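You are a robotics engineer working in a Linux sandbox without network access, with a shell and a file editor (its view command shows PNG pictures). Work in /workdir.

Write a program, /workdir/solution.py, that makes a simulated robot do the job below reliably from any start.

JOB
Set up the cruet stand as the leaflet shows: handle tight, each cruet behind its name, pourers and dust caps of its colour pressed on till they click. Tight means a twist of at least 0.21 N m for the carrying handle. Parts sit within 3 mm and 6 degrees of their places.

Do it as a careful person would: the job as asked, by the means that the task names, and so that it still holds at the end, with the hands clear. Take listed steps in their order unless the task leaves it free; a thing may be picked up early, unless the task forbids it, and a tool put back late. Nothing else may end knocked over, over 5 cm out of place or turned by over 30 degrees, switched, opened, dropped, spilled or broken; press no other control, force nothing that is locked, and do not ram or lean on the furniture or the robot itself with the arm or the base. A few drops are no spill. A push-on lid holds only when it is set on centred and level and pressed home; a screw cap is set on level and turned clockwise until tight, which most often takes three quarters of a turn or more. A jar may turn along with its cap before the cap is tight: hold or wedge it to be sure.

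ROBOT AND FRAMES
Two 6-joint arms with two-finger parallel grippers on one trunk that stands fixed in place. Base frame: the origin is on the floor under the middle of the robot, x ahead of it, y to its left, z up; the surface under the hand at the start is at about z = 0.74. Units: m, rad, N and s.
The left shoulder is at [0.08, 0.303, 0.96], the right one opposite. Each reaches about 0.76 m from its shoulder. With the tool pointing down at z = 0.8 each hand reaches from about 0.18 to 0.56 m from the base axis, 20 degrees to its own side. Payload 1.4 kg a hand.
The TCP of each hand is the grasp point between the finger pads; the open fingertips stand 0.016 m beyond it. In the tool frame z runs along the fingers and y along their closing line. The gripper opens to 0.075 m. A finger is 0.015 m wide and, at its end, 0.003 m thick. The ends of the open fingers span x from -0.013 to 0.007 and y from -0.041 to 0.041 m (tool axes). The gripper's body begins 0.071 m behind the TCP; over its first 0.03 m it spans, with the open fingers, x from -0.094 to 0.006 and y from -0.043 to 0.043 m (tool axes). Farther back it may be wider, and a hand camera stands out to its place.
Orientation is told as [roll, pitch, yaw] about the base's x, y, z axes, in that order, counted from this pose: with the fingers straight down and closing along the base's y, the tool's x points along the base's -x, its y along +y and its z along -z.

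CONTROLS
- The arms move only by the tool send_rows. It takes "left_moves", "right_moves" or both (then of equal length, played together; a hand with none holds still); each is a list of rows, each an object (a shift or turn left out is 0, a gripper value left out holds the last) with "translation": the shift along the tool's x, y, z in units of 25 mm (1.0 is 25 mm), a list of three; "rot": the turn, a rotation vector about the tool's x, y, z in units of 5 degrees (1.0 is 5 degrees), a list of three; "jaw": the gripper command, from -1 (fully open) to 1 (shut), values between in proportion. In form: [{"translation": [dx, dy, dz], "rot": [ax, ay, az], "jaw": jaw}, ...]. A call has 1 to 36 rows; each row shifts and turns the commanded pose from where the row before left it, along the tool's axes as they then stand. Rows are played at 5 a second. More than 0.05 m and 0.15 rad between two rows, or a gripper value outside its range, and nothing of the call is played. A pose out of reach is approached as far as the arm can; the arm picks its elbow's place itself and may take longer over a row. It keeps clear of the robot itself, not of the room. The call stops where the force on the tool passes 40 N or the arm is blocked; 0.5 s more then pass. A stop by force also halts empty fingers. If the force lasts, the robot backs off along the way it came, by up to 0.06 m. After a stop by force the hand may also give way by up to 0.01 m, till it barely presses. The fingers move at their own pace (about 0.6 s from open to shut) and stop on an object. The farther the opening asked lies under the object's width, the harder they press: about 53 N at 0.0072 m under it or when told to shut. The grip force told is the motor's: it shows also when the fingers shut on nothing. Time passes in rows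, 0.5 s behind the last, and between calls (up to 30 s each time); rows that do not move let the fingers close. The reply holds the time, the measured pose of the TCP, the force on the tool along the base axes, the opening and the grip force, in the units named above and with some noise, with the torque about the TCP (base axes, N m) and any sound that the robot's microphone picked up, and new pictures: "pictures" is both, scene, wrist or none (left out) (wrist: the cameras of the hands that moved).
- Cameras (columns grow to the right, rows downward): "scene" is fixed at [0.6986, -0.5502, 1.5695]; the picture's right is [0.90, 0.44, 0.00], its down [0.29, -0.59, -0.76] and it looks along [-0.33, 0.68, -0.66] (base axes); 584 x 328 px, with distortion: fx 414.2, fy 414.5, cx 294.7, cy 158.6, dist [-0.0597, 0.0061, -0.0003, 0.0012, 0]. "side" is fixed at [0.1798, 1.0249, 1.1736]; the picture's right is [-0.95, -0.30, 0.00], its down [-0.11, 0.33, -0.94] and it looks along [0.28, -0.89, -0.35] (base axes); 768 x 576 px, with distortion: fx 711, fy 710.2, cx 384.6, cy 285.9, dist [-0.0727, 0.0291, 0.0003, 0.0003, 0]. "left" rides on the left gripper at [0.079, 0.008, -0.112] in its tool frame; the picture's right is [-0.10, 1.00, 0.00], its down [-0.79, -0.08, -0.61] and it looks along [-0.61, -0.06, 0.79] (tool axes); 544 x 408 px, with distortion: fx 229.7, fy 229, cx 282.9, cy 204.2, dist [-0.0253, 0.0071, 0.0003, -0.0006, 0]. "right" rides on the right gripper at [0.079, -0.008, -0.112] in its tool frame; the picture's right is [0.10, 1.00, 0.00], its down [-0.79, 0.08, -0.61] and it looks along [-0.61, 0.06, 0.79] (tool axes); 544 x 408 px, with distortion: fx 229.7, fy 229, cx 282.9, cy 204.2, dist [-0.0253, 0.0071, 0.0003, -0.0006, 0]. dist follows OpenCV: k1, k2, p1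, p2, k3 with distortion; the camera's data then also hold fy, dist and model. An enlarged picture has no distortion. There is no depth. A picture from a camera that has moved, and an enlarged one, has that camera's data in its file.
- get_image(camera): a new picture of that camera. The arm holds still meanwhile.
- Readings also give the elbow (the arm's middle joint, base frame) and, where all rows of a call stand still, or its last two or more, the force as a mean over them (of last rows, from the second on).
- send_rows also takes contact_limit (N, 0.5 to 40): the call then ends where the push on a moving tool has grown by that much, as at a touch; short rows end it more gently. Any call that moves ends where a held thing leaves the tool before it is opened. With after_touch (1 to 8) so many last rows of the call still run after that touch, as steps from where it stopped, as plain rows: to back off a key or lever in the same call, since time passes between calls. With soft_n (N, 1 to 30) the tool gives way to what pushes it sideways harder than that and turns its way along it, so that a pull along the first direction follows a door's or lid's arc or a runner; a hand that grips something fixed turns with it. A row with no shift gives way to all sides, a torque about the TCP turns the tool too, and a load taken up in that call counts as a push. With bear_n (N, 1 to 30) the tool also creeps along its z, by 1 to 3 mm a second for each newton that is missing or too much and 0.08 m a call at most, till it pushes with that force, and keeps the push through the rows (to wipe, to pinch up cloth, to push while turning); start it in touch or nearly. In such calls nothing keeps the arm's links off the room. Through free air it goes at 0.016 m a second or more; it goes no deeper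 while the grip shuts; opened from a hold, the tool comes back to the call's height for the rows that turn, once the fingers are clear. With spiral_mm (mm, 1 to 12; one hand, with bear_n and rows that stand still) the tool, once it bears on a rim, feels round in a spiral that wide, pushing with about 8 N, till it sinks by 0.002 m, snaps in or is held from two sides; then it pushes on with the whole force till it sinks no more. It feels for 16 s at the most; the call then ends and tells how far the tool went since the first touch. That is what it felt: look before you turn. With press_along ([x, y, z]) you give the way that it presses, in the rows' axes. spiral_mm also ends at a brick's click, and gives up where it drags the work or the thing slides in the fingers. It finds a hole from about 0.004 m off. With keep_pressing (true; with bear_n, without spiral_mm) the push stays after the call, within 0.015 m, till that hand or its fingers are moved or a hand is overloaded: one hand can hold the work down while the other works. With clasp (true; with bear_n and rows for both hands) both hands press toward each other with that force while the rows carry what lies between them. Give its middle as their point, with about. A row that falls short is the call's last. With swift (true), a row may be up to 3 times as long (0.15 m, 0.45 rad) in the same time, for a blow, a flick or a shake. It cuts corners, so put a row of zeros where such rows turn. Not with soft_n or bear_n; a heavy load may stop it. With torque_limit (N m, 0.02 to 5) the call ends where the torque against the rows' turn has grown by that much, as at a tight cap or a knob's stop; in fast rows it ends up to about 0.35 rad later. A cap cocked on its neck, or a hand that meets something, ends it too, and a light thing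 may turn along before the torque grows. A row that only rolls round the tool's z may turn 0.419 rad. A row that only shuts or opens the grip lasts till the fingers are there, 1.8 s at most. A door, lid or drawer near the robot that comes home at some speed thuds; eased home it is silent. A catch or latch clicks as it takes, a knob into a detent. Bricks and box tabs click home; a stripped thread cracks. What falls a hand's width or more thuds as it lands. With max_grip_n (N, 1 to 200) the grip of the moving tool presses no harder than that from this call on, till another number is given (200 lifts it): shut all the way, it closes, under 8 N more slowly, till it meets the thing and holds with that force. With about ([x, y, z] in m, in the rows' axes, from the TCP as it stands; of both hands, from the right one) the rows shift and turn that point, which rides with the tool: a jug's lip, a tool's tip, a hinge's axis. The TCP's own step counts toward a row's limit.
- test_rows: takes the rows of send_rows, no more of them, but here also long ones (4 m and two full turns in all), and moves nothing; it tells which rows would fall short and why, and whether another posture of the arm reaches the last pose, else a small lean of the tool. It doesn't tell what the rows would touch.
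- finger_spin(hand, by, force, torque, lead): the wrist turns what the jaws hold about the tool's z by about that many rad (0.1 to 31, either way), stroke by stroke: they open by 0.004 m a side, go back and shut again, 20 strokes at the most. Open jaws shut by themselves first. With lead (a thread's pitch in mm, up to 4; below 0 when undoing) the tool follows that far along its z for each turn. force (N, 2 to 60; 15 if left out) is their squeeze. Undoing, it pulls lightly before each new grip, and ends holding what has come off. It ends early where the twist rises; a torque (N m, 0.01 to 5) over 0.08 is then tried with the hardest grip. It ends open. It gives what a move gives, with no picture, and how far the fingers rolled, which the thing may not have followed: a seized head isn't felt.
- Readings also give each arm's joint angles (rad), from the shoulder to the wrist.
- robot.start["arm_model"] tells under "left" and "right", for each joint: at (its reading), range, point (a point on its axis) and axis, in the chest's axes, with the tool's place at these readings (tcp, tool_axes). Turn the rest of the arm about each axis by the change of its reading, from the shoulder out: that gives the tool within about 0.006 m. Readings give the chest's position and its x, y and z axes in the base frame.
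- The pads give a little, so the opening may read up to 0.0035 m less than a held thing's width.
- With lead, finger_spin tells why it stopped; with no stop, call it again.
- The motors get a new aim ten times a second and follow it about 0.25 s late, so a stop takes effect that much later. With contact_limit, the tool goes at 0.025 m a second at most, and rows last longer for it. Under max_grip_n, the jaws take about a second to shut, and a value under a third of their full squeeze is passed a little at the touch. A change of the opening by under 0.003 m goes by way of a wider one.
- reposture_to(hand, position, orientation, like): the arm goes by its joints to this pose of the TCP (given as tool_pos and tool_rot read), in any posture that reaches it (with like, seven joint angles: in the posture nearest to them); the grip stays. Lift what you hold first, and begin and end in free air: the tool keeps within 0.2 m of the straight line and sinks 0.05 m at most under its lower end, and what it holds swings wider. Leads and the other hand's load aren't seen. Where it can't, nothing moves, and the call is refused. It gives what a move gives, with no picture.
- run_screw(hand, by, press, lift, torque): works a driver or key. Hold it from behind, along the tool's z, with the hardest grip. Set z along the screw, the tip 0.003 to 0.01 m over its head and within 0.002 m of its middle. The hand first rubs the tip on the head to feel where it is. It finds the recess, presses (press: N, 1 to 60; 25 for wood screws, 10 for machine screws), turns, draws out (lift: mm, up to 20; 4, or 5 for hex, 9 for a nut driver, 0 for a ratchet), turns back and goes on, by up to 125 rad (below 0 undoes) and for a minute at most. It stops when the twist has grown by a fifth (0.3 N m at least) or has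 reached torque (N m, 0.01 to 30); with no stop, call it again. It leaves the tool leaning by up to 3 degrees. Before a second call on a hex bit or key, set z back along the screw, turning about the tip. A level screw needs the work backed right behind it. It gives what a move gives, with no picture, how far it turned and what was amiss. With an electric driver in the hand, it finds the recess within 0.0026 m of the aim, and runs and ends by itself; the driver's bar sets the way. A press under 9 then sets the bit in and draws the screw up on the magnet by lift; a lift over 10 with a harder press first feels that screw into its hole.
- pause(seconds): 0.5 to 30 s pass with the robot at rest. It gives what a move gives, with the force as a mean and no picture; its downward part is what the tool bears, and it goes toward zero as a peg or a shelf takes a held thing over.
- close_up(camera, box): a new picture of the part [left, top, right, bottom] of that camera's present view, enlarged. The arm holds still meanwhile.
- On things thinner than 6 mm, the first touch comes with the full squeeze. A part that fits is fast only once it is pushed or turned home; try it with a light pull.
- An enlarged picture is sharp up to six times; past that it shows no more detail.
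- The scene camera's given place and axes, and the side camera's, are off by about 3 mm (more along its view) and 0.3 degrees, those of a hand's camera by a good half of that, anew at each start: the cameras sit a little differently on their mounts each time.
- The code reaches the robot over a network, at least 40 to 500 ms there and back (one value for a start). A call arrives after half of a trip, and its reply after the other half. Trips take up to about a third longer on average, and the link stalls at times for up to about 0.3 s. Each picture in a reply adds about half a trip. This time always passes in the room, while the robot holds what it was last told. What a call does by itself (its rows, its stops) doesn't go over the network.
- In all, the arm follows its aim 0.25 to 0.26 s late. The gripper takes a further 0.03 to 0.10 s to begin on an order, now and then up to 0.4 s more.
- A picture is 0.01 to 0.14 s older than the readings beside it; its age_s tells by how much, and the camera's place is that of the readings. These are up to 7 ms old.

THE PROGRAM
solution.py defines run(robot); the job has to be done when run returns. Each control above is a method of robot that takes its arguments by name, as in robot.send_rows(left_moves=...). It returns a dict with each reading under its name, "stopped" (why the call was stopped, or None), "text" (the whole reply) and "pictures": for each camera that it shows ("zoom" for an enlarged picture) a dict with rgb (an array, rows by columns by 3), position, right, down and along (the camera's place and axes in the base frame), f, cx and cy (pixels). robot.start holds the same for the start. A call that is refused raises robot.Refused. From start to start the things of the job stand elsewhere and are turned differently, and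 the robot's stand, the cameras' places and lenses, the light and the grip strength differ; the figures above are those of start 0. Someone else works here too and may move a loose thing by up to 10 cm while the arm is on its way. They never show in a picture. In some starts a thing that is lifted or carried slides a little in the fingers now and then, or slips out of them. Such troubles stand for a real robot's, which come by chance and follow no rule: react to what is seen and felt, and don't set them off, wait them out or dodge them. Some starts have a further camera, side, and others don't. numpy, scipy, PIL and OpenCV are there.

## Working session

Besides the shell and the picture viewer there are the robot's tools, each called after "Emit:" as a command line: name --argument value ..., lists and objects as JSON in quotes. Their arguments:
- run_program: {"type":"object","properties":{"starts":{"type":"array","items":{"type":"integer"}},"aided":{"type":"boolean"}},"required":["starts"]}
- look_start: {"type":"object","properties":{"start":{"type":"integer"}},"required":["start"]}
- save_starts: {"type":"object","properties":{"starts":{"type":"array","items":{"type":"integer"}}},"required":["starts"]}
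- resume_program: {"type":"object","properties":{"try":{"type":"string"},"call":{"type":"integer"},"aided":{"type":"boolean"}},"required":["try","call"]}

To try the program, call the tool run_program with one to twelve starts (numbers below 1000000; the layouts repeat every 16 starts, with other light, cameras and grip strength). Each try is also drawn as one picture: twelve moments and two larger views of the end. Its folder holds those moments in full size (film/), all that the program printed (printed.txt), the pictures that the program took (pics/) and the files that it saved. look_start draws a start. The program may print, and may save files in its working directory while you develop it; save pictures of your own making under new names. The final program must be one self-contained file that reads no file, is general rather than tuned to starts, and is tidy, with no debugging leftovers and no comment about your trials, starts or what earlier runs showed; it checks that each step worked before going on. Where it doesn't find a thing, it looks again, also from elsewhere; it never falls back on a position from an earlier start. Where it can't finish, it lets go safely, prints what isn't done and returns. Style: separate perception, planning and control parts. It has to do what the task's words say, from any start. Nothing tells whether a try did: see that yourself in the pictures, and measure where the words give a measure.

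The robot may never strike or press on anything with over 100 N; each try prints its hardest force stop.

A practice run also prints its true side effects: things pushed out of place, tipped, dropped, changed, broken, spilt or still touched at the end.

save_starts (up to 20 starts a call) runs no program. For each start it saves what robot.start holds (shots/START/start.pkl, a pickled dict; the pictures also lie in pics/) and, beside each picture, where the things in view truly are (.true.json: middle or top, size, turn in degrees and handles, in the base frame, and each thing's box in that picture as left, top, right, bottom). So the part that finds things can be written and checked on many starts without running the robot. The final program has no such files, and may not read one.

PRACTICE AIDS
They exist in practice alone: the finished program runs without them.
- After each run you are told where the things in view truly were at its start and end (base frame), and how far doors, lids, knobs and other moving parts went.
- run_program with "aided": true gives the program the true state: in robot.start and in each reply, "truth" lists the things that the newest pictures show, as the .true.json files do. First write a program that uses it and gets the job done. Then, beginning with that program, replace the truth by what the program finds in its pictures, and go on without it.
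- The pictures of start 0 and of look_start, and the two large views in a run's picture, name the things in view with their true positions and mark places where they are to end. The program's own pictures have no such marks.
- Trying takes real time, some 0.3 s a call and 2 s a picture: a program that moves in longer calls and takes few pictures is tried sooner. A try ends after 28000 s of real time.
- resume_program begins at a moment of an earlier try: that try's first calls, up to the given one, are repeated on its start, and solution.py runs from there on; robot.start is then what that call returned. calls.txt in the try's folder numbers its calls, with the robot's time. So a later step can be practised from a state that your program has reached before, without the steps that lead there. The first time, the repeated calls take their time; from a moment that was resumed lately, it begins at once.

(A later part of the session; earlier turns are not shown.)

View /workdir/runs/018_start67/film.png

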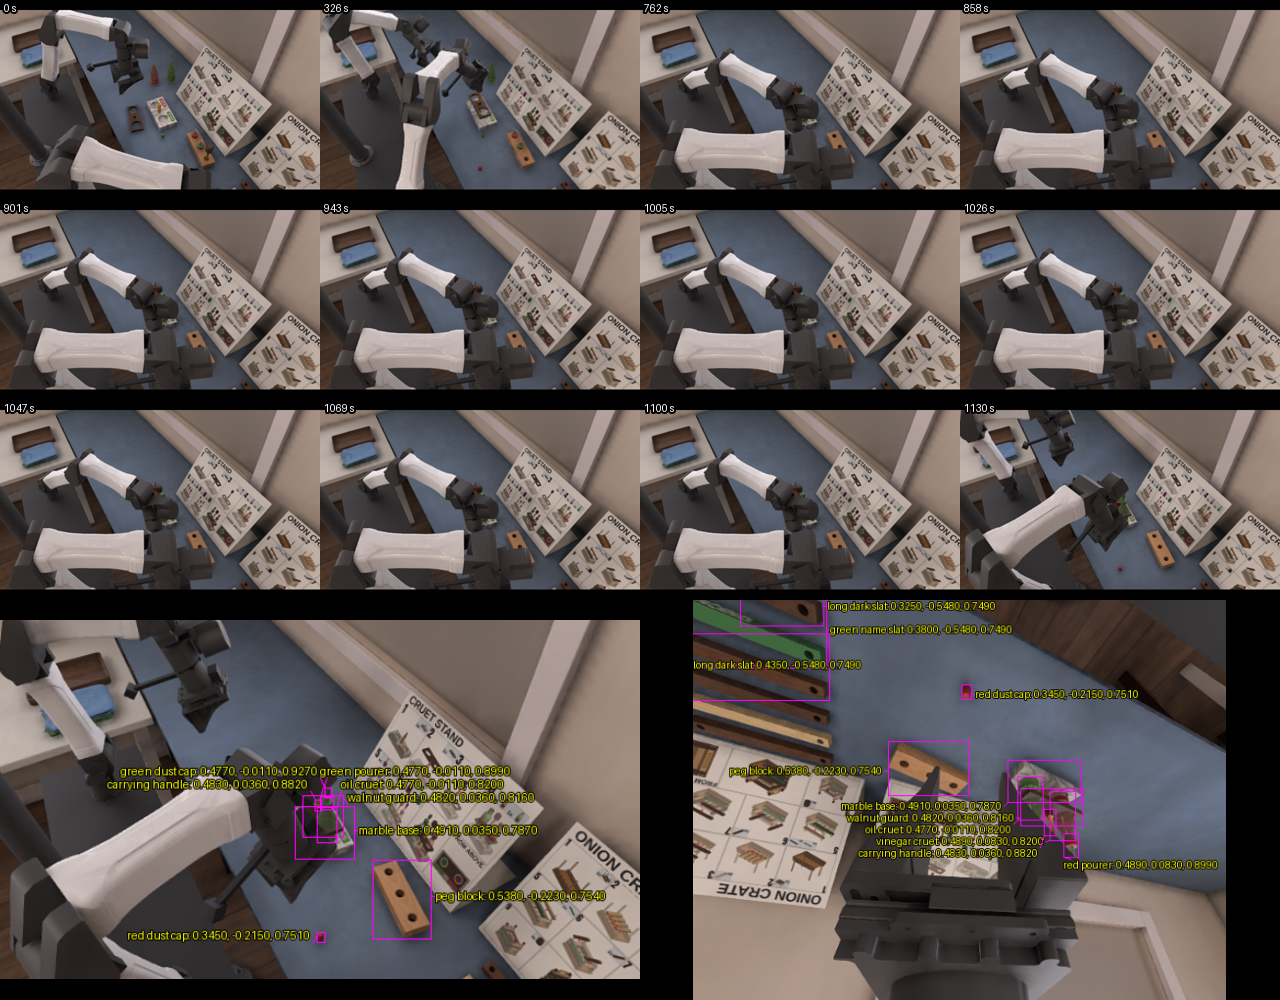

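```bash
cd /workdir/runs/018_start67/pics; python -c "
import cv2,numpy as np,glob
fs=[glob.glob(f'{i}_*.png')[0] for i in (1001,1002,1003,1005,1010,1011,1012,1013,986)]
ims=[]
for f in fs:
    im=cv2.imread(f); im=cv2.resize(im,(544,int(im.shape[0]*544/im.shape[1])))[:420]; im=np.pad(im,((0,420-im.shape[0]),(0,0),(0,0))); cv2.putText(im,f,(5,20),0,.7,(0,255,255),2); ims.append(im)
cv2.imwrite('/workdir/v/a.jpg',np.vstack([np.hstack(ims[i:i+3]) for i in range(0,9,3)]))
"; cd /workdir; cat src/j_plan.py
```

```text
# ======================================================================================
# Planning: free room, routes, grasps and viewpoints
# ======================================================================================

WALL_BEHIND_LEAFLET = Shape().solid_box(550, 50, 0, 700, y=270)
FAR = 0.03
GRIP_POINT = np.array([-1.5, 0, 10]) * MM
FINGER_ENDS = np.array([[6, 0, 16], [-8, 0, 16]]) * MM
MAX_OPENING, RELEASE_PLAY, NARROW_PLAY = 0.075, 0.012, 0.007
HOVER, LEAD_IN = 0.045, 0.018

# Grip: the tool's pose in a part's frame, the part's width there, and by how much more the fingers are opened.
# Transfer: who takes a part and how, with the tool's poses at which it is put down.
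Grip = namedtuple('Grip', 'pose width play', defaults=[0.017])
Transfer = namedtuple('Transfer', 'cost hand grip onward')
NO_TRANSFER = Transfer(np.inf, None, None, None)


def sight(eyes, points, parts):
    """For each eye, the share of the points that no part hides."""
    shares = np.linspace(0.02, 0.8, 28)[:, None, None, None] ** 1.5
    blocked = distance_to(placed(parts), points + shares * (eyes[:, None] - points), MM) < 0
    return 1 - blocked.any(axis=0).mean(axis=1)


class Room:
    """The room that a hand has among the obstacles, with a given opening and with what it carries.
    The other arm counts at the tool poses given for it."""

    def __init__(self, hand, obstacles, opening, load=None, other_at=None):
        self.hand, self.things = hand, placed(obstacles) + [(TRUNK, np.eye(4))]
        self.things += [(WALL_BEHIND_LEAFLET, thing.pose) for thing in obstacles if thing.kind is KINDS['leaflet']]
        self.spheres = gripper_spheres(round(opening / MM))
        if load is not None:
            skin = carry(load.local, load.shape.skin)
            self.spheres = np.vstack([self.spheres, np.c_[skin, np.zeros(len(skin))]])
        self.tips = np.nonzero(self.spheres[:, 2] > -0.005)[0]
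        self.least_margin = np.clip(hand.margin(hand.tool.pose) - 0.02, -0.05, 0.03)
        self.other_arm = None if other_at is None else arm_balls(hand.other, np.array(other_at))

    def arm_gap(self, balls):
        gaps = norm(balls[:, :, None, None] - self.other_arm) - BALL_RADII[:, None, None] - BALL_RADII
        return gaps.min(axis=(1, 2, 3), initial=1.0)

    def clearance(self, poses, support=None):
        """Least distance to anything at each tool pose, up to FAR; -1 out of reach.
        Given a support's height, the fingertips may come close to that level."""
        result = np.full(len(poses), -1.0)
        reached = self.hand.margin(poses) > self.least_margin
        poses = poses[reached]
        balls = arm_balls(self.hand, poses)
        points = self.spheres[:, :3] @ poses[:, :3, :3].transpose(0, 2, 1) + poses[:, None, :3, 3]
        if support is not None:
            heights = points[:, self.tips, 2] - support
            points[:, self.tips, 2] += np.where((heights > 0.002) & (heights < 0.012), 0.012 - heights, 0)
        points, radii = np.concatenate([points, balls[:, :3]], axis=1), np.r_[self.spheres[:, 3], BALL_RADII[:3]]
        gaps = np.minimum(distance_to(self.things, points, FAR + 0.02), points[..., 2] - TABLE_Z) - radii
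        result[reached] = np.minimum(np.where(gaps + radii >= FAR + 0.02, FAR, gaps).min(axis=1), FAR)
        if self.other_arm is not None:
            result[reached] = np.minimum(result[reached], self.arm_gap(balls))
        return result


def heading_of(hand, pose):
    """The azimuth of the tool, counted the way the wrist can turn."""
    reach = pose[:3, 3] - hand.root.position
    azimuth = np.arctan2(reach[1], reach[0])
    return azimuth + wrap(np.arctan2(-pose[0, 1], pose[1, 1]) - azimuth)


def blend(hand, start, end, shares):
    """Poses between two; a held thing that is upright at both stays upright."""
    headings = [heading_of(hand, pose) for pose in (start, end)]
    first, last = (rot_z(-heading) @ pose[:3, :3] for heading, pose in zip(headings, (start, end)))
    tip = vector_of(last @ first.T)
    rotation = lambda share: rot_z(np.interp(share, (0, 1), headings)) @ rot_of(share * tip) @ first
    return np.array([pose_of(start[:3, 3] + share * (end - start)[:3, 3], rotation(share)) for share in shares])


def span(hand, start, end):
    """About how far the farthest part of the hand travels between two poses."""
    turn = abs(heading_of(hand, end) - heading_of(hand, start)) + abs(lean_of(end) - lean_of(start))
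    return norm(end[:3, 3] - start[:3, 3]) + 0.12 * turn


def straight(hand, start, end, step):
    count = int(np.ceil(span(hand, start, end) / step + 1e-6))
    return blend(hand, start, end, np.arange(1, count + 1) / count)


def plan_route(room, start, goal, rng):
    """Corner poses of a free way to the goal, or None. Near its ends it may be as tight as they are."""
    hand = room.hand
    ends = np.array([start, goal])
    tight = room.clearance(ends)
    if tight[1] == -1:
        return None

    def free(poses, margin):
        from_ends = norm(poses[:, None, :3, 3] - ends[:, :3, 3])
        needed = np.minimum(margin, (np.maximum(tight, -0.01) - 0.002 + 0.25 * from_ends).min(axis=1))
        clearance = room.clearance(poses)
        pulling_out = (tight[0] < 0) & (margin < 0.01) & (clearance > -1) & (norm(poses[:, :2, 3] - start[:2, 3]) < MM)
        return (clearance >= needed) | pulling_out | (tight[0] == -1) & (from_ends[:, 0] < 0.03)

    for margin, samples in ((0.022, 0), (0.022, 120), (0.014, 200), (0.008, 250)):
        nodes = [raised(pose, height) for pose in ends for height in (0.03, 0.06, 0.11)]
        for pose in blend(hand, start, goal, rng.choice([0, 0.3, 0.5, 0.7, 1], samples)):
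            position = rng.uniform(ends[:, :3, 3].min(axis=0) - 0.13, ends[:, :3, 3].max(axis=0) + 0.13)
            position[2] = TABLE_Z + rng.uniform(0.08, 0.30)
            nodes.append(pose_of(position, rot_z(rng.normal(0, 0.3)) @ pose[:3, :3] @ rot_y(rng.normal(0, 0.12))))
        nodes = np.array(nodes)
        nodes = np.concatenate([ends, nodes[free(nodes, margin + 0.004)][:70]])
        headings = np.array([heading_of(hand, node) for node in nodes])
        costs = norm(nodes[:, None, :3, 3] - nodes[:, :3, 3]) + 0.05 * np.abs(headings[:, None] - headings) + 0.03
        checked = set()
        for _ in range(250):
            before = dijkstra(costs, directed=False, indices=1, return_predecessors=True)[1]
            way = [0]
            while before[way[-1]] >= 0:
                way.append(before[way[-1]])
            if len(way) == 1:
                break
            for a, b in set(zip(way, way[1:])) - checked:
                if not free(straight(hand, nodes[a], nodes[b], 0.012), margin).all():
                    costs[a, b] = costs[b, a] = 0
                    break
                checked.add((a, b))
            else:
                return nodes[way[1:]]
    return None


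def grips_on(kind, holds, tilts):
    """Ways to close the fingers across a part, their tips down to a hold's floor; each with its tilt and offset."""
    for hold, tilt, offset in product(holds, tilts, kind.offsets):
        rotation = tool_rotation(0, tilt)
        drop = -((FINGER_ENDS - GRIP_POINT) @ rotation[2]).min()
        pose = hold.frame @ pose_of((offset, 0, hold.floor + drop) - rotation @ GRIP_POINT, rotation)
        spheres = gripper_spheres(round(hold.width / MM))
        if (kind.shape.distance(carry(pose, spheres[:, :3])) - spheres[:, 3]).min() > -MM:
            yield Grip(pose, hold.width), tilt, offset


def spins_of(kind):
    return np.array([spin(angle) for angle in np.arange(0, 2 * np.pi - 1e-6, kind.symmetry or 10 * DEG)])


def backed_off(pose, distance):
    """The pose drawn away from what lies between the fingers: upward and back along them."""
    return shifted(pose, unit(UP - pose[:3, 2]) * distance)


def comfort(hand, poses, clearance, wanted=0.012):
    """A cost, 0 at best, for poses that are tight or near the joints' limits; inf where they won't do."""
    cost = 3 * np.maximum(1 - clearance / wanted, 0) ** 2 + 2 * np.maximum(1 - hand.margin(poses) / 0.3, 0) ** 2
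    return np.where(clearance > 0.002, cost, np.inf)


def sweep_costs(room, poses, moves, support=None):
    """The worst comfort of each pose over some moves from it."""
    costs = np.zeros(len(poses))
    for move in moves:
        open_ = np.nonzero(np.isfinite(costs))[0]
        if len(open_):
            moved = np.array([move(pose) for pose in poses[open_]])
            costs[open_] = np.maximum(costs[open_], comfort(room.hand, moved, room.clearance(moved, support)))
    return costs


def best_pick(hand, part, pose, grip, others):
    """The cost of taking the part with this grip where it rests at the pose, and the grip from its best side."""
    spins = spins_of(part.kind)
    poses = pose @ spins @ grip.pose
    room = Room(hand, others, grip.width + grip.play)
    moves = [lambda tool, d=d: backed_off(tool, d) for d in (0, 0.02, HOVER)]
    moves += [lambda tool: raised(tool, part.kind.lift)]
    support = pose[2, 3] if lean_of(pose) < 0.5 else carry(pose, part.shape.skin)[:, 2].min()
    costs = sweep_costs(room, poses, moves, max(support, TABLE_Z))
    if np.isfinite(costs).any():
        eyes = np.array([backed_off(tool, HOVER) for tool in poses]) @ hand.camera.local[:, 3]
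        marks = carry(pose @ grip.pose, np.array([[x, y, 0.006] for x in (-0.006, 0.006) for y in (-0.006, 0.006)]))
        costs += 0.7 * (1 - sight(eyes[:, :3], marks, others))
    for failed in (tool for user, tool in part.failed_grasps if user is hand):
        costs += 0.8 * np.exp(-(norm((poses - failed)[:, :3, :3].reshape(-1, 9)) / 0.8) ** 2)
    return costs.min(), grip._replace(pose=spins[costs.argmin()] @ grip.pose)


def place_costs(hand, part, grip, seat, others):
    """The costs of putting the part on its seat from each side."""
    poses = seat.pose @ spins_of(part.kind) @ grip.pose
    room = Room(hand, others, grip.width + RELEASE_PLAY)
    moves = [lambda tool, d=d: raised(tool, d) for d in (0, seat.depth / 2, seat.depth + LEAD_IN)]
    moves += [lambda tool, d=d: backed_off(tool, d) for d in (0.02, HOVER)]
    costs = sweep_costs(room, poses, moves, TABLE_Z)
    if np.isfinite(costs).any():
        eyes = poses @ hand.camera.local[:, 3] + np.r_[UP * seat.depth, 0]
        marks = seat.mouth + np.array([[x, y, 0] for x in (-0.01, 0.01) for y in (-0.01, 0.01)])
        costs += 0.7 * (1 - sight(eyes[:, :3], marks, [other for other in others if other is not seat.host]))
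    return costs


def best_side(hand, part, grip, seat, others):
    """The part's turns on its seat that the hand goes through, the angle of that clockwise stroke, and its cost."""
    spins, costs = spins_of(part.kind), place_costs(hand, part, grip, seat, others)
    best = (spins[:1], 0.0, np.inf)
    for first in np.nonzero(np.isfinite(costs))[0]:
        for steps in range(4, 19) if seat.screwed else [0]:
            stroke = (first - np.arange(steps + 1)) % len(costs)
            cost = costs[stroke].max() / 2 + costs[stroke].mean() / 2 + (8 / steps if steps else 0)
            if cost < best[2]:
                best = (spins[stroke[::4]], steps * 2 * np.pi / len(costs), cost)
    return best


def placing(cost, hand, grip, part, seat, others):
    """A transfer with the cost of putting the part on the seat added."""
    sides, _, extra = best_side(hand, part, grip, seat, others)
    return Transfer(cost + extra, hand, grip, seat.pose @ sides @ grip.pose)


def feasible(transfers):
    return sorted((each for each in transfers if np.isfinite(each.cost)), key=lambda each: each.cost)


def seatings(hands, part, seat, others):
    """The hands and grips with which the part can go on its seat, cheapest first."""
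    grips = grips_on(part.kind, part.kind.holds[:1], np.arange(-10, 11) * 0.15)
    return feasible(placing(1.5 * (tilt - seat.best_tilt) ** 2 + 20 * abs(offset), hand, grip, part, seat, others)
                    for (grip, tilt, offset), hand in product(grips, hands))


def plan_transfer(part, pose, seatings, others):
    """That of the seatings which suits best for taking the part where it rests at the pose."""
    best = NO_TRANSFER
    for cost, hand, grip, onward in seatings:
        if cost < best.cost:
            extra, grip = best_pick(hand, part, pose, grip, others)
            if cost + extra < best.cost:
                best = Transfer(cost + extra, hand, grip, onward)
    return best


def spare_seat(base, pose):
    """A place on the table or in the rack at which to put a part down."""
    return Seat(base, inverse(base.pose) @ pose, [0])


def spare_spots(part, others, table, rng):
    """Resting poses for the part between places that are known to be on the table; roomy and near ones first."""
    rests = [part.kind.rests[way] for way in (['lying'] if 'in the rack' in part.kind.rests else part.kind.rests)]
    places = rng.dirichlet(np.full(len(table), 0.2), 300) @ table * (1, 1, 0)
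    spots = [pose_of(place, rot_z(rng.uniform(0, 2 * np.pi))) @ rest for place, rest in zip(places, cycle(rests))]
    gaps = np.array([distance_to(placed(others), carry(spot, part.shape.skin), 0.07).min() for spot in spots])
    costs = 0.15 * norm(places[:, :2] - part.position[:2]) - gaps
    return [spots[index] for index in np.argsort(costs) if gaps[index] > 0.02]


def plan_detour(hands, part, seatings, base, others, spots):
    """The transfer to that of the spots from which the part goes best to its seat, and that spot."""
    picks = []
    for (grip, _, offset), hand in product(grips_on(part.kind, part.kind.holds, np.arange(-8, 9) * 0.3), hands):
        for play, extra in ((grip.play, 0), (NARROW_PLAY, 2)):
            cost, chosen = best_pick(hand, part, part.pose, grip._replace(play=play), others)
            picks.append(Transfer(cost + extra + 20 * abs(offset), hand, chosen, None))
    picks = feasible(picks)
    best, best_spot = NO_TRANSFER, None
    for count, spot in enumerate(spots[:80] if picks else ()):
        if best.cost < picks[0].cost + seatings[0].cost + 0.06 * count:
            break
        onward = plan_transfer(part, spot, seatings, others).cost
        for cost, hand, grip, _ in picks:
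            if cost + onward < best.cost:
                transfer = placing(cost + onward, hand, grip, part, spare_seat(base, spot), others)
                best, best_spot = (transfer, spot) if transfer.cost < best.cost else (best, best_spot)
    return best, best_spot


def plan_overlook(room, pose):
    """The pose raised toward the height at which the hand clears any loose thing, as far as there is room."""
    lowest = (carry(pose, room.spheres[:, :3])[:, 2] - room.spheres[:, 3]).min()
    poses = np.array([raised(pose, rise) for rise in np.linspace(max(TABLE_Z + 0.15 - lowest, 0), 0, 6)])
    return poses[np.argmax(np.r_[room.clearance(poses[:-1]) > 0.012, True])]


def view_poses(hand, target, distances):
    """Tool poses that show the target clear of the fingers, with their lines of sight and distances."""
    mount = hand.camera.local
    rotations = np.array([tool_rotation(*angles) for angles in product(np.arange(24) * 15 * DEG, np.arange(6) * 0.2)])
    rotations, distances = np.repeat(rotations, len(distances), axis=0), np.tile(distances, len(rotations))
    lines = rotations @ mount[:3, :3] @ unit(np.array([0, -0.38, 1]))
    poses = np.tile(np.eye(4), (len(lines), 1, 1))
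    poses[:, :3, :3], poses[:, :3, 3] = rotations, target - lines * distances[:, None] - rotations @ mount[:3, 3]
    reached = hand.margin(poses) > 0.05
    return poses[reached], lines[reached], distances[reached]


def sameness(lines, target, eyes):
    """How nearly each line of sight repeats those from the eyes."""
    return sum(np.exp(-(norm(lines - unit(target - eye)) / 0.45) ** 2) for eye in eyes)


def best_view(room, poses, costs, marks, things):
    hand = room.hand
    costs = costs + [span(hand, hand.tool.pose, pose) for pose in poses]
    costs += comfort(hand, poses, room.clearance(poses) - 0.012, 0.018)
    usable = np.nonzero(np.isfinite(costs))[0]
    hidden = 1 - sight((poses[usable] @ hand.camera.local[:, 3])[:, :3], marks, things)
    return poses[usable[np.argmin(costs[usable] + 3 * hidden)]] if len(usable) else None


def plan_view(hand, part, things, seen_from):
    """A high tool pose near the present one that shows the part well, from a side not used yet; or None."""
    target = carry(part.pose, part.shape.middle)
    poses, lines, distances = view_poses(hand, target, max(0.17, 2.3 * part.shape.radius) * 1.25 ** np.arange(7))
    costs = 1.5 * np.log(distances) + 2 * sameness(lines, target, seen_from)
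    costs[poses[:, 2, 3] < 0.94] = np.inf
    marks = carry(part.pose, part.shape.skin[::max(1, len(part.shape.skin) // 12)]) + UP * 0.002
    room = Room(hand, things, hand.opening, other_at=[hand.other.tool.pose])
    return best_view(room, poses, costs, marks, [thing for thing in things if thing is not part])


def plan_lookout(hand, seat, things, working_poses):
    """A tool pose out of the other arm's way, from which to watch the seat across that hand's line of sight."""
    room = Room(hand, things, hand.opening, other_at=[hand.other.tool.pose, *working_poses])
    poses, lines, distances = view_poses(hand, seat.mouth, np.arange(0.3, 0.85, 0.05))
    gaps = room.arm_gap(arm_balls(hand, poses))
    costs = 1.5 * np.log(distances) + 3 * np.maximum(1 - gaps / 0.1, 0) ** 2
    costs += 3 * sameness(lines, seat.mouth, [hand.other.camera.position])
    costs[poses[:, 2, 3] < 0.93] = np.inf
    marks = seat.mouth + np.array([[x, y, z] for x in (-1, 1) for y in (-1, 1) for z in (-1, 2)]) * 0.008
    in_the_way = [thing for thing in things if thing not in (seat.host, hand.other.load)]
    return best_view(room, poses, costs, marks, in_the_way)


def plan_retreat(hand, working_poses):
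    """Where the hand is to wait while the other goes through these poses: where it is, if that leaves room."""
    other, side = hand.other, np.sign(hand.root.position[1])
    corners = [other.tool.pose, *working_poses]
    way = np.concatenate([straight(other, start, end, 0.05) for start, end in zip(corners, corners[1:])])
    places = [hand.tool.pose]
    for azimuth in side * np.array([0, 0.45, 0.9]):
        places.append(pose_of(hand.root.position + rot_z(azimuth) @ (0.21, 0, 0.04), tool_rotation(azimuth, 0.1)))
    room = Room(hand, [], hand.opening, other_at=[*way, *(raised(pose, 0.08) for pose in way)])
    return places[np.argmax(np.minimum(room.arm_gap(arm_balls(hand, np.array(places))), 0.05))]
```

View /workdir/v/a.jpg

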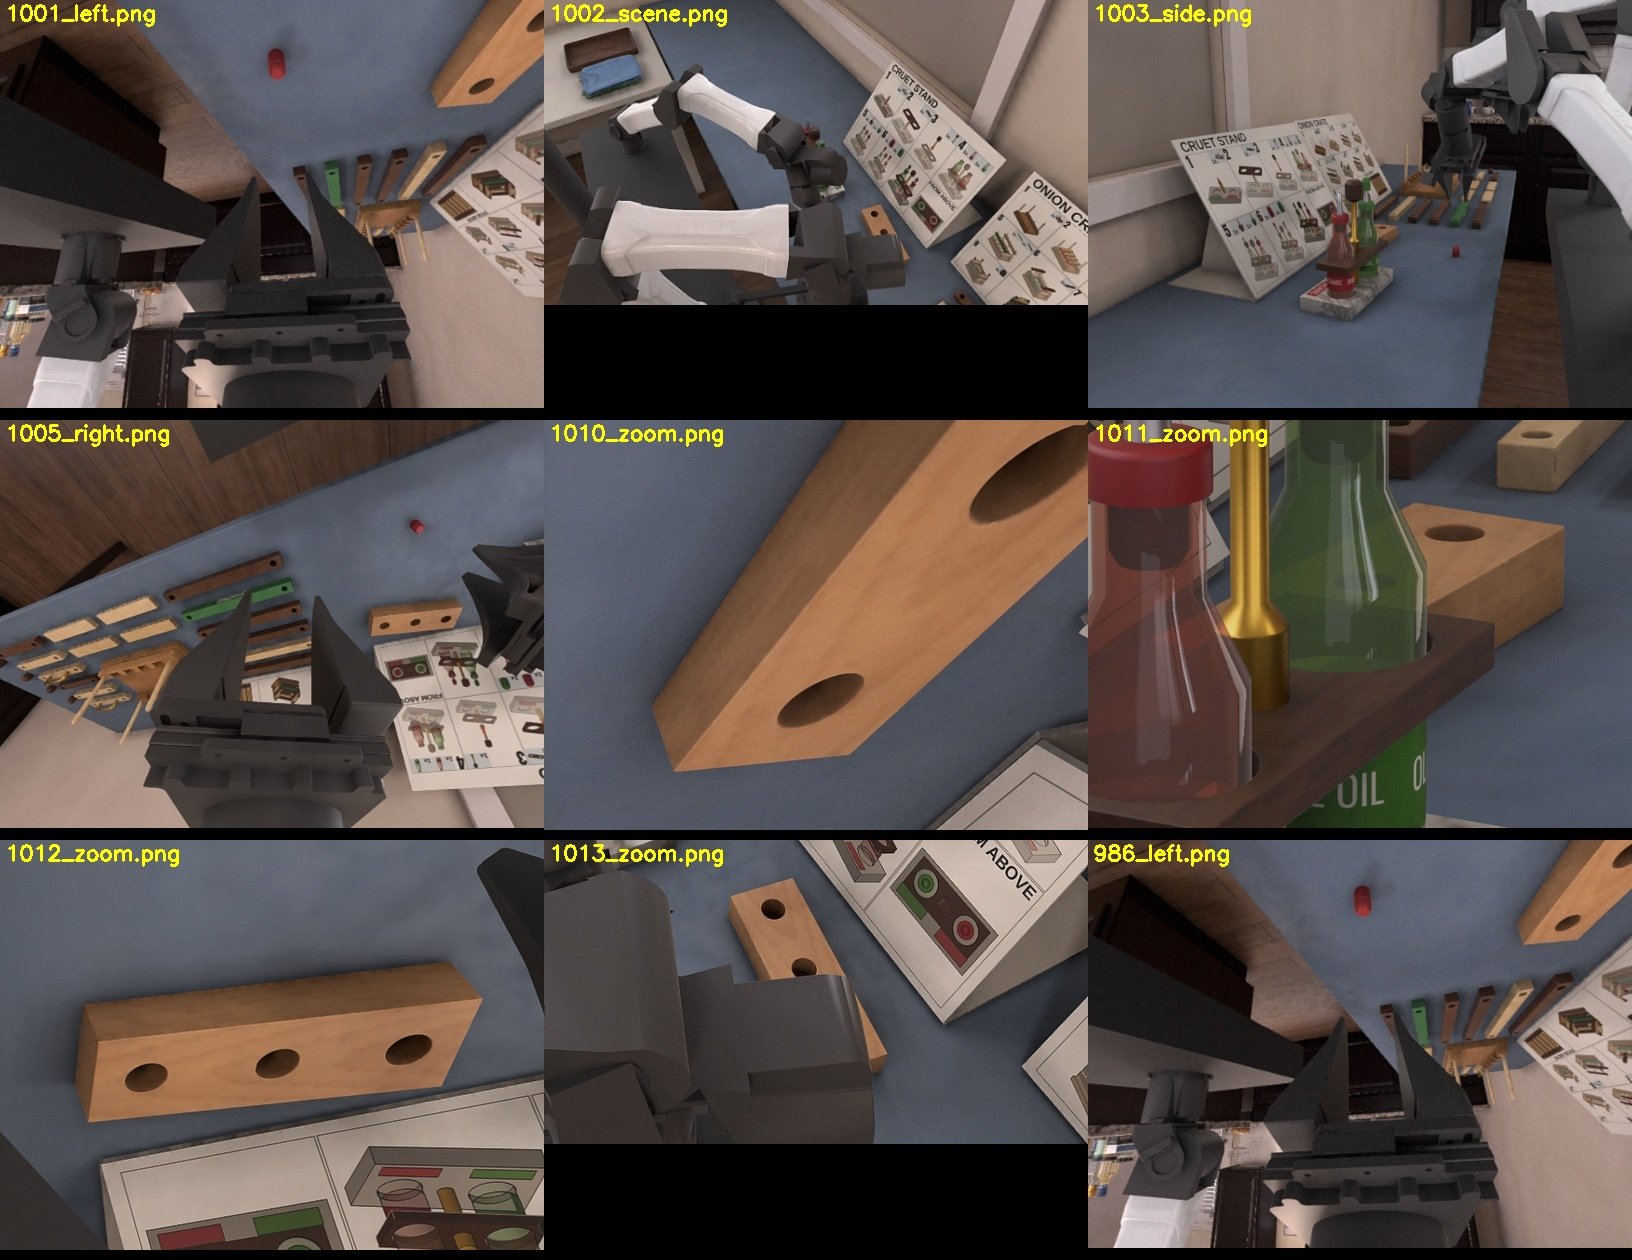

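```bash
cd /workdir; cat tools/moves.py; cat tools/lib.py | head -60; grep -l "something has been moved" runs/*/printed.txt | while read f; do echo $f $(grep -c "something has been moved" $f); done; cat runs/018_start67/pics/1001_left.json 2>/dev/null | head -30; ls runs/018_start67/pics | grep json | head -3; cat src/e_view.py
```

```text
from lib import *
import re
for d in sorted(glob.glob(f'/workdir/runs/{sys.argv[1]}_start*'),key=lambda d:int(d.split('start')[1])):
    try: L=pickle.load(open(d+'/log.pkl','rb'))
    except: continue
    T=truths(L); txt=open(d+'/dbg.txt').read()
    print('==',d.split('/')[-1])
    held={}
    for i in range(1,len(L)):
        for n,t in T[i].items():
            p=T[i-1].get(n)
            if p and n in TRUE_NAMES.values() and n!='leaflet' and norm(np.array(t['centre'][:2])-p['centre'][:2])>.006 and abs(t['centre'][2]-p['centre'][2])<.002 and t['centre'][2]<.83 and abs(T[0].get(n,t)['centre'][2]-t['centre'][2])<.002:
                print('   true move',i,n,p['centre'],t['centre'],p['yaw'],t['yaw'])
    for m in re.finditer(r'\[(\d+)\] notice_moves -> (\[.+\])\n\[\d+\] SETBACK',txt): print('   alarm',m[1],m[2])
    del L
from common import *
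import sys,os,time
for f in sorted(glob.glob('/workdir/src/[0a-z]_*.py')): exec(compile(open(f).read(),f,'exec'))
exec(open('/workdir/src/dev.py').read())
from types import SimpleNamespace as NS
def meta(run): return pickle.load(open(f'/workdir/runs/{run}/meta.pkl','rb'))
def truths(L):
    T={}; out=[]
    for n,k,r in L:
        T=dict(T)
        for t in r.get('truth') or []: T[t['name']]=t
        out.append(T)
    return out
runs/011_start1/printed.txt 1
runs/013_start10/printed.txt 1
runs/013_start13/printed.txt 2
runs/013_start14/printed.txt 3
runs/013_start18/printed.txt 1
runs/013_start5/printed.txt 4
runs/014_start35/printed.txt 2
runs/014_start37/printed.txt 1
runs/014_start46/printed.txt 2
runs/016_start51/printed.txt 2
runs/016_start53/printed.txt 1
runs/016_start63/printed.txt 1
runs/017_start58/printed.txt 1
runs/018_start67/printed.txt 36
{"position": [0.3635, -0.0746, 0.936], "right": [0.979, -0.1971, 0.052], "down": [-0.1036, -0.2619, 0.9595], "along": [-0.1755, -0.9448, -0.2768], "f": 229.7, "cx": 282.9, "cy": 204.2, "fy": 229.0, "dist": [-0.0253, 0.0071, 0.0003, -0.0006, 0], "model": "radial", "age_s": 0.045}000_left.json
000_right.json
000_scene.json


# ======================================================================================
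# Perception: pictures, and fitting the models to their edges
# ======================================================================================

def colour_features(rgb):
    logs = np.log(np.maximum(rgb, 0) + 8)
    return np.stack([logs[..., 0] - logs[..., 1], logs[..., 2] - logs[..., 1], logs.mean(axis=-1)], axis=-1)


def colour_cast(rgb):
    """How the table's colour in this picture differs from the palette's; None if too little of it shows."""
    features = colour_features(cv2.blur(rgb.astype(np.float32), (5, 5))[::4, ::4]).reshape(-1, 3)
    table = features[(features[:, 1] - features[:, 0] > 0.17) & (features[:, 1] > 0.07) & (features[:, 2] > 3.9)]
    if len(table) < 0.08 * len(features):
        return None
    return ((np.median(table, axis=0) - SURFACE_MEAN[SURFACE['table']]) * (0.8, 0.8, 0.6)).astype(np.float32)


def likeness(features, surface):
    """From 0 to 1: how well the colours suit the surface."""
    distance = (((features - SURFACE_MEAN[surface]) / SURFACE_SPREAD[surface]) ** 2).sum(axis=-1)
    return (1 + distance / 9) ** -2.5


class View:
    """A picture free of distortion, with the camera's pose (columns: right, down, along)."""

    def __init__(self, picture, cast=None):
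        self.f, self.centre = float(picture['f']), np.array([picture['cx'], picture['cy']], float)
        rgb = np.ascontiguousarray(picture['rgb'][..., :3])
        if np.any(picture.get('dist', 0)):
            lens, ideal = (np.array([[self.f, 0, self.centre[0]], [0, fy, self.centre[1]], [0, 0, 1]])
                           for fy in (picture['fy'], self.f))
            rgb = cv2.undistort(rgb, lens, np.array(picture['dist'], float), None, ideal)
        self.size = np.array(rgb.shape[1::-1])
        self.rgb = rgb.astype(np.float32)
        own_cast = colour_cast(rgb)
        self.cast = own_cast if own_cast is not None else np.zeros(3, np.float32) if cast is None else cast
        left, _, right = np.linalg.svd(np.array([picture['right'], picture['down'], picture['along']]).T)
        self.pose = pose_of(picture['position'], left @ right)
        self.blurred, self.maps, self.blind = {}, {}, np.inf

    def project(self, points):
        local = carry(inverse(self.pose), points)
        return self.centre + self.f * local[..., :2] / np.maximum(local[..., 2:], 0.01)

    def rays(self, pixels):
        flat = (np.asarray(pixels) - self.centre) / self.f
        return np.concatenate([flat, np.ones_like(flat[..., :1])], axis=-1) @ self.pose[:3, :3].T

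    def coarse_pixels(self, step):
        return np.stack(np.meshgrid(*(np.arange((step - 1) / 2, size, step) for size in self.size)), axis=-1)

    def enlarged(self, image):
        return cv2.resize(image.astype(np.float32), tuple(self.size), interpolation=cv2.INTER_NEAREST)

    def shows(self, pixels, margin=2):
        return np.all((pixels >= margin) & (pixels <= self.size - 1 - margin), axis=-1)

    def pixel_size(self, point):
        return norm(point - self.pose[:3, 3]) / self.f

    def smooth(self, blur):
        if blur not in self.blurred:
            self.blurred[blur] = cv2.GaussianBlur(self.rgb, (0, 0), blur)
        return self.blurred[blur]

    def surface_map(self, surface):
        if surface not in self.maps:
            self.maps[surface] = likeness(colour_features(self.smooth(0.8)) - self.cast, surface).astype(np.float32)
        return self.maps[surface]


def sample(image, pixels):
    """The image's values at an array of pixel places."""
    flat = pixels.reshape(-1, 2).astype(np.float32)
    grid = np.resize(flat, (-(-len(flat) // 512), 512, 2))
    values = cv2.remap(image, grid, None, cv2.INTER_LINEAR, borderMode=cv2.BORDER_REPLICATE)
    return values.reshape(-1, *image.shape[2:])[:len(flat)].reshape(*pixels.shape[:-1], *image.shape[2:])


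def cast_rays(view, pixels, bodies):
    """Depth and surface that the bodies, pairs of shape and pose, would show at these pixels."""
    rays = view.rays(pixels.reshape(-1, 2))
    depth, surface = np.full(len(rays), np.inf), np.full(len(rays), SURFACE['table'])
    for shape, pose in bodies:
        eye, local = carry(inverse(pose), view.pose[:3, 3]), rays @ pose[:3, :3]
        near = np.nonzero(norm(np.cross(local, shape.middle - eye)) < 1.1 * shape.radius * norm(local))[0]
        if len(near):
            reach, hit = shape.cast(eye, local[near])
            surface[near] = np.where(reach < depth[near], hit, surface[near])
            depth[near] = np.minimum(reach, depth[near])
    return depth.reshape(pixels.shape[:-1]), surface.reshape(pixels.shape[:-1])


class Outline:
    """The edges of one body that a view should show, with the surfaces on their two sides."""

    def __init__(self, view, shape, pose, others=(), spacing=6):
        eye = carry(inverse(pose), view.pose[:3, 3])
        local, direction, trust = shape.edges(eye, spacing * view.pixel_size(pose[:3, 3]))
        points = carry(pose, local)
        pixels = view.project(points)
        tangent = view.project(carry(pose, local + direction * 1e-4)) - pixels
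        normal = tangent[:, ::-1] * (1, -1) / np.maximum(norm(tangent), 1e-9)[:, None]
        depth = carry(inverse(view.pose), points)[:, 2]
        keep = np.nonzero(view.shows(pixels, 5) & (depth > 0.02))[0]
        across = np.array([-2.5, -0.15, 0.15, 2.5])[:, None, None]
        seen, surface = cast_rays(view, pixels[keep] + across * normal[keep], [(shape, pose), *others])
        clean = (surface[0] == surface[1]) & (surface[2] == surface[3]) & (surface[1] != surface[2])
        clean &= np.abs(seen[1:3].min(axis=0) - depth[keep]) < 1.5 * MM + 5 * depth[keep] / view.f * 0.5
        keep = keep[clean]
        self.local, self.pixels, self.normal, self.trust = local[keep], pixels[keep], normal[keep], trust[keep]
        self.sides = surface[1:3, clean]
        self.open = np.isinf(seen[1:3, clean])
        self.outward = np.trunc(np.clip((seen[2, clean] - seen[1, clean]) / (3 * MM), -1, 1))

    def __len__(self):
        return len(self.local)

    def match(self, view, reach):
        """Offsets along the normals (pixels) and, for each edge point, how like its edge each offset looks."""
        step = 1.0 if reach <= 14 else 2.0
        offsets = np.arange(-np.ceil(reach / step) - 4, np.ceil(reach / step) + 5) * step
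        line = self.pixels[:, None] + offsets[:, None] * self.normal[:, None]
        aside = (self.normal[:, ::-1] * (1, -1))[:, None] * 1.5 * step
        colours = sum(sample(view.smooth(0.8 * step), line + k * aside) for k in (-1, 0, 1)) / 3
        features = colour_features(colours) - view.cast
        slope = norm(colours[:, 2:] - colours[:, :-2])[:, 2:-2]
        before, after = features[:, :-6], features[:, 6:]
        first, second = self.sides[:, :, None]
        slack = np.where(self.open, 0.35, 0.08)[:, :, None]
        suits = (slack + (1 - slack) * [likeness(before, first), likeness(after, second)]).prod(axis=0)
        swapped = likeness(before, second) * likeness(after, first)
        score = suits * np.clip(2 * suits / (suits + swapped) - 0.9, 0, 1) * slope / (slope + 10)
        peak = (slope[:, 1:-1] >= slope[:, :-2]) & (slope[:, 1:-1] > slope[:, 2:]) & view.shows(line[:, 4:-4])
        bend = np.minimum(slope[:, :-2] - 2 * slope[:, 1:-1] + slope[:, 2:], -1e-6)
        fine = np.where(peak, 0.5 * (slope[:, :-2] - slope[:, 2:]) / bend, 0)
        return offsets[4:-4] + fine * step, score[:, 1:-1] * peak

    def best_shift(self, view, reach):
        """The shift in the picture, up to reach pixels, that suits the edges best."""
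        step = max(1.5, reach / 22)
        steps = np.arange(-reach, reach + 1e-6, step)
        shifts = np.stack(np.meshgrid(steps, steps), axis=-1).reshape(-1, 2)
        total = np.zeros(len(shifts))
        chosen = np.arange(len(self))[::max(1, len(self) // 120)]
        for side, sign in ((0, -1), (1, 1)):
            for surface in set(self.sides[side, chosen][~self.open[side, chosen]]):
                group = chosen[self.sides[side, chosen] == surface]
                chart = cv2.GaussianBlur(view.surface_map(surface), (0, 0), 0.6 * step)
                inward = sign * (1 + step) * self.normal[group, None]
                places = self.pixels[group, None] + shifts
                contrast = sample(chart, places + inward) - sample(chart, places - inward)
                total += self.trust[group] @ (np.maximum(contrast, -0.1) * view.shows(places))
        return shifts[np.argmax(total * (1 - 0.1 * (norm(shifts) / reach) ** 2))]
```

```bash
cd /workdir/tools; for r in 013 014 016; do python moves.py $r 2>&1 | cut -c1-150; done | grep -B1 -E "alarm|true move" | grep -v '^--'; df -h /workdir | tail -1
```

```text
== 013_start5
   alarm 309 ['rack', 'green cap', 'red pourer', 'red cap']
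   alarm 347 ['rack', 'red pourer']
   alarm 410 ['rack', 'green cap', 'red pourer', 'red cap']
   alarm 453 ['rack', 'green cap', 'red pourer', 'red cap']
== 013_start10
   true move 456 red dust cap [0.497, -0.136, 0.751] [0.519, -0.144, 0.751] -1.0 -1.0
   true move 457 red dust cap [0.519, -0.144, 0.751] [0.535, -0.149, 0.751] -1.0 -1.0
   true move 458 red dust cap [0.535, -0.149, 0.751] [0.56, -0.158, 0.751] -1.0 -1.0
   alarm 475 ['rack']
== 013_start13
   alarm 77 ['rack']
   alarm 359 ['green cap', 'red pourer', 'red cap']
== 013_start14
   alarm 348 ['rack', 'red pourer', 'red cap']
   alarm 365 ['red pourer']
   alarm 462 ['base', 'rack', 'red cap']
== 013_start18
   alarm 313 ['green pourer', 'red pourer']
== 014_start35
   true move 32 walnut guard [0.367, 0.075, 0.746] [0.368, 0.091, 0.746] 75.0 75.0
   true move 33 walnut guard [0.368, 0.091, 0.746] [0.37, 0.119, 0.746] 75.0 75.0
   true move 34 walnut guard [0.37, 0.119, 0.746] [0.373, 0.162, 0.746] 75.0 76.0
   alarm 517 ['rack']
   alarm 530 ['rack']
== 014_start37
   alarm 500 ['red cap']
== 014_start46
   alarm 31 ['green pourer']
   alarm 475 ['rack']
== 016_start51
   alarm 549 ['rack', 'handle']
   alarm 562 ['rack', 'handle']
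== 016_start53
   alarm 63 ['guard', 'green cruet', 'red cruet']
== 016_start56
   true move 32 walnut guard [0.286, 0.307, 0.746] [0.28, 0.293, 0.746] -69.0 -69.0
   true move 33 walnut guard [0.28, 0.293, 0.746] [0.268, 0.264, 0.746] -69.0 -68.0
   true move 34 walnut guard [0.268, 0.264, 0.746] [0.265, 0.257, 0.746] -68.0 -68.0
== 016_start63
   true move 446 vinegar cruet [0.504, 0.312, 0.804] [0.492, 0.311, 0.805] -94.0 -97.0
   alarm 615 ['green cap']
/dev/vda        252G   13G   69G  16% /
```

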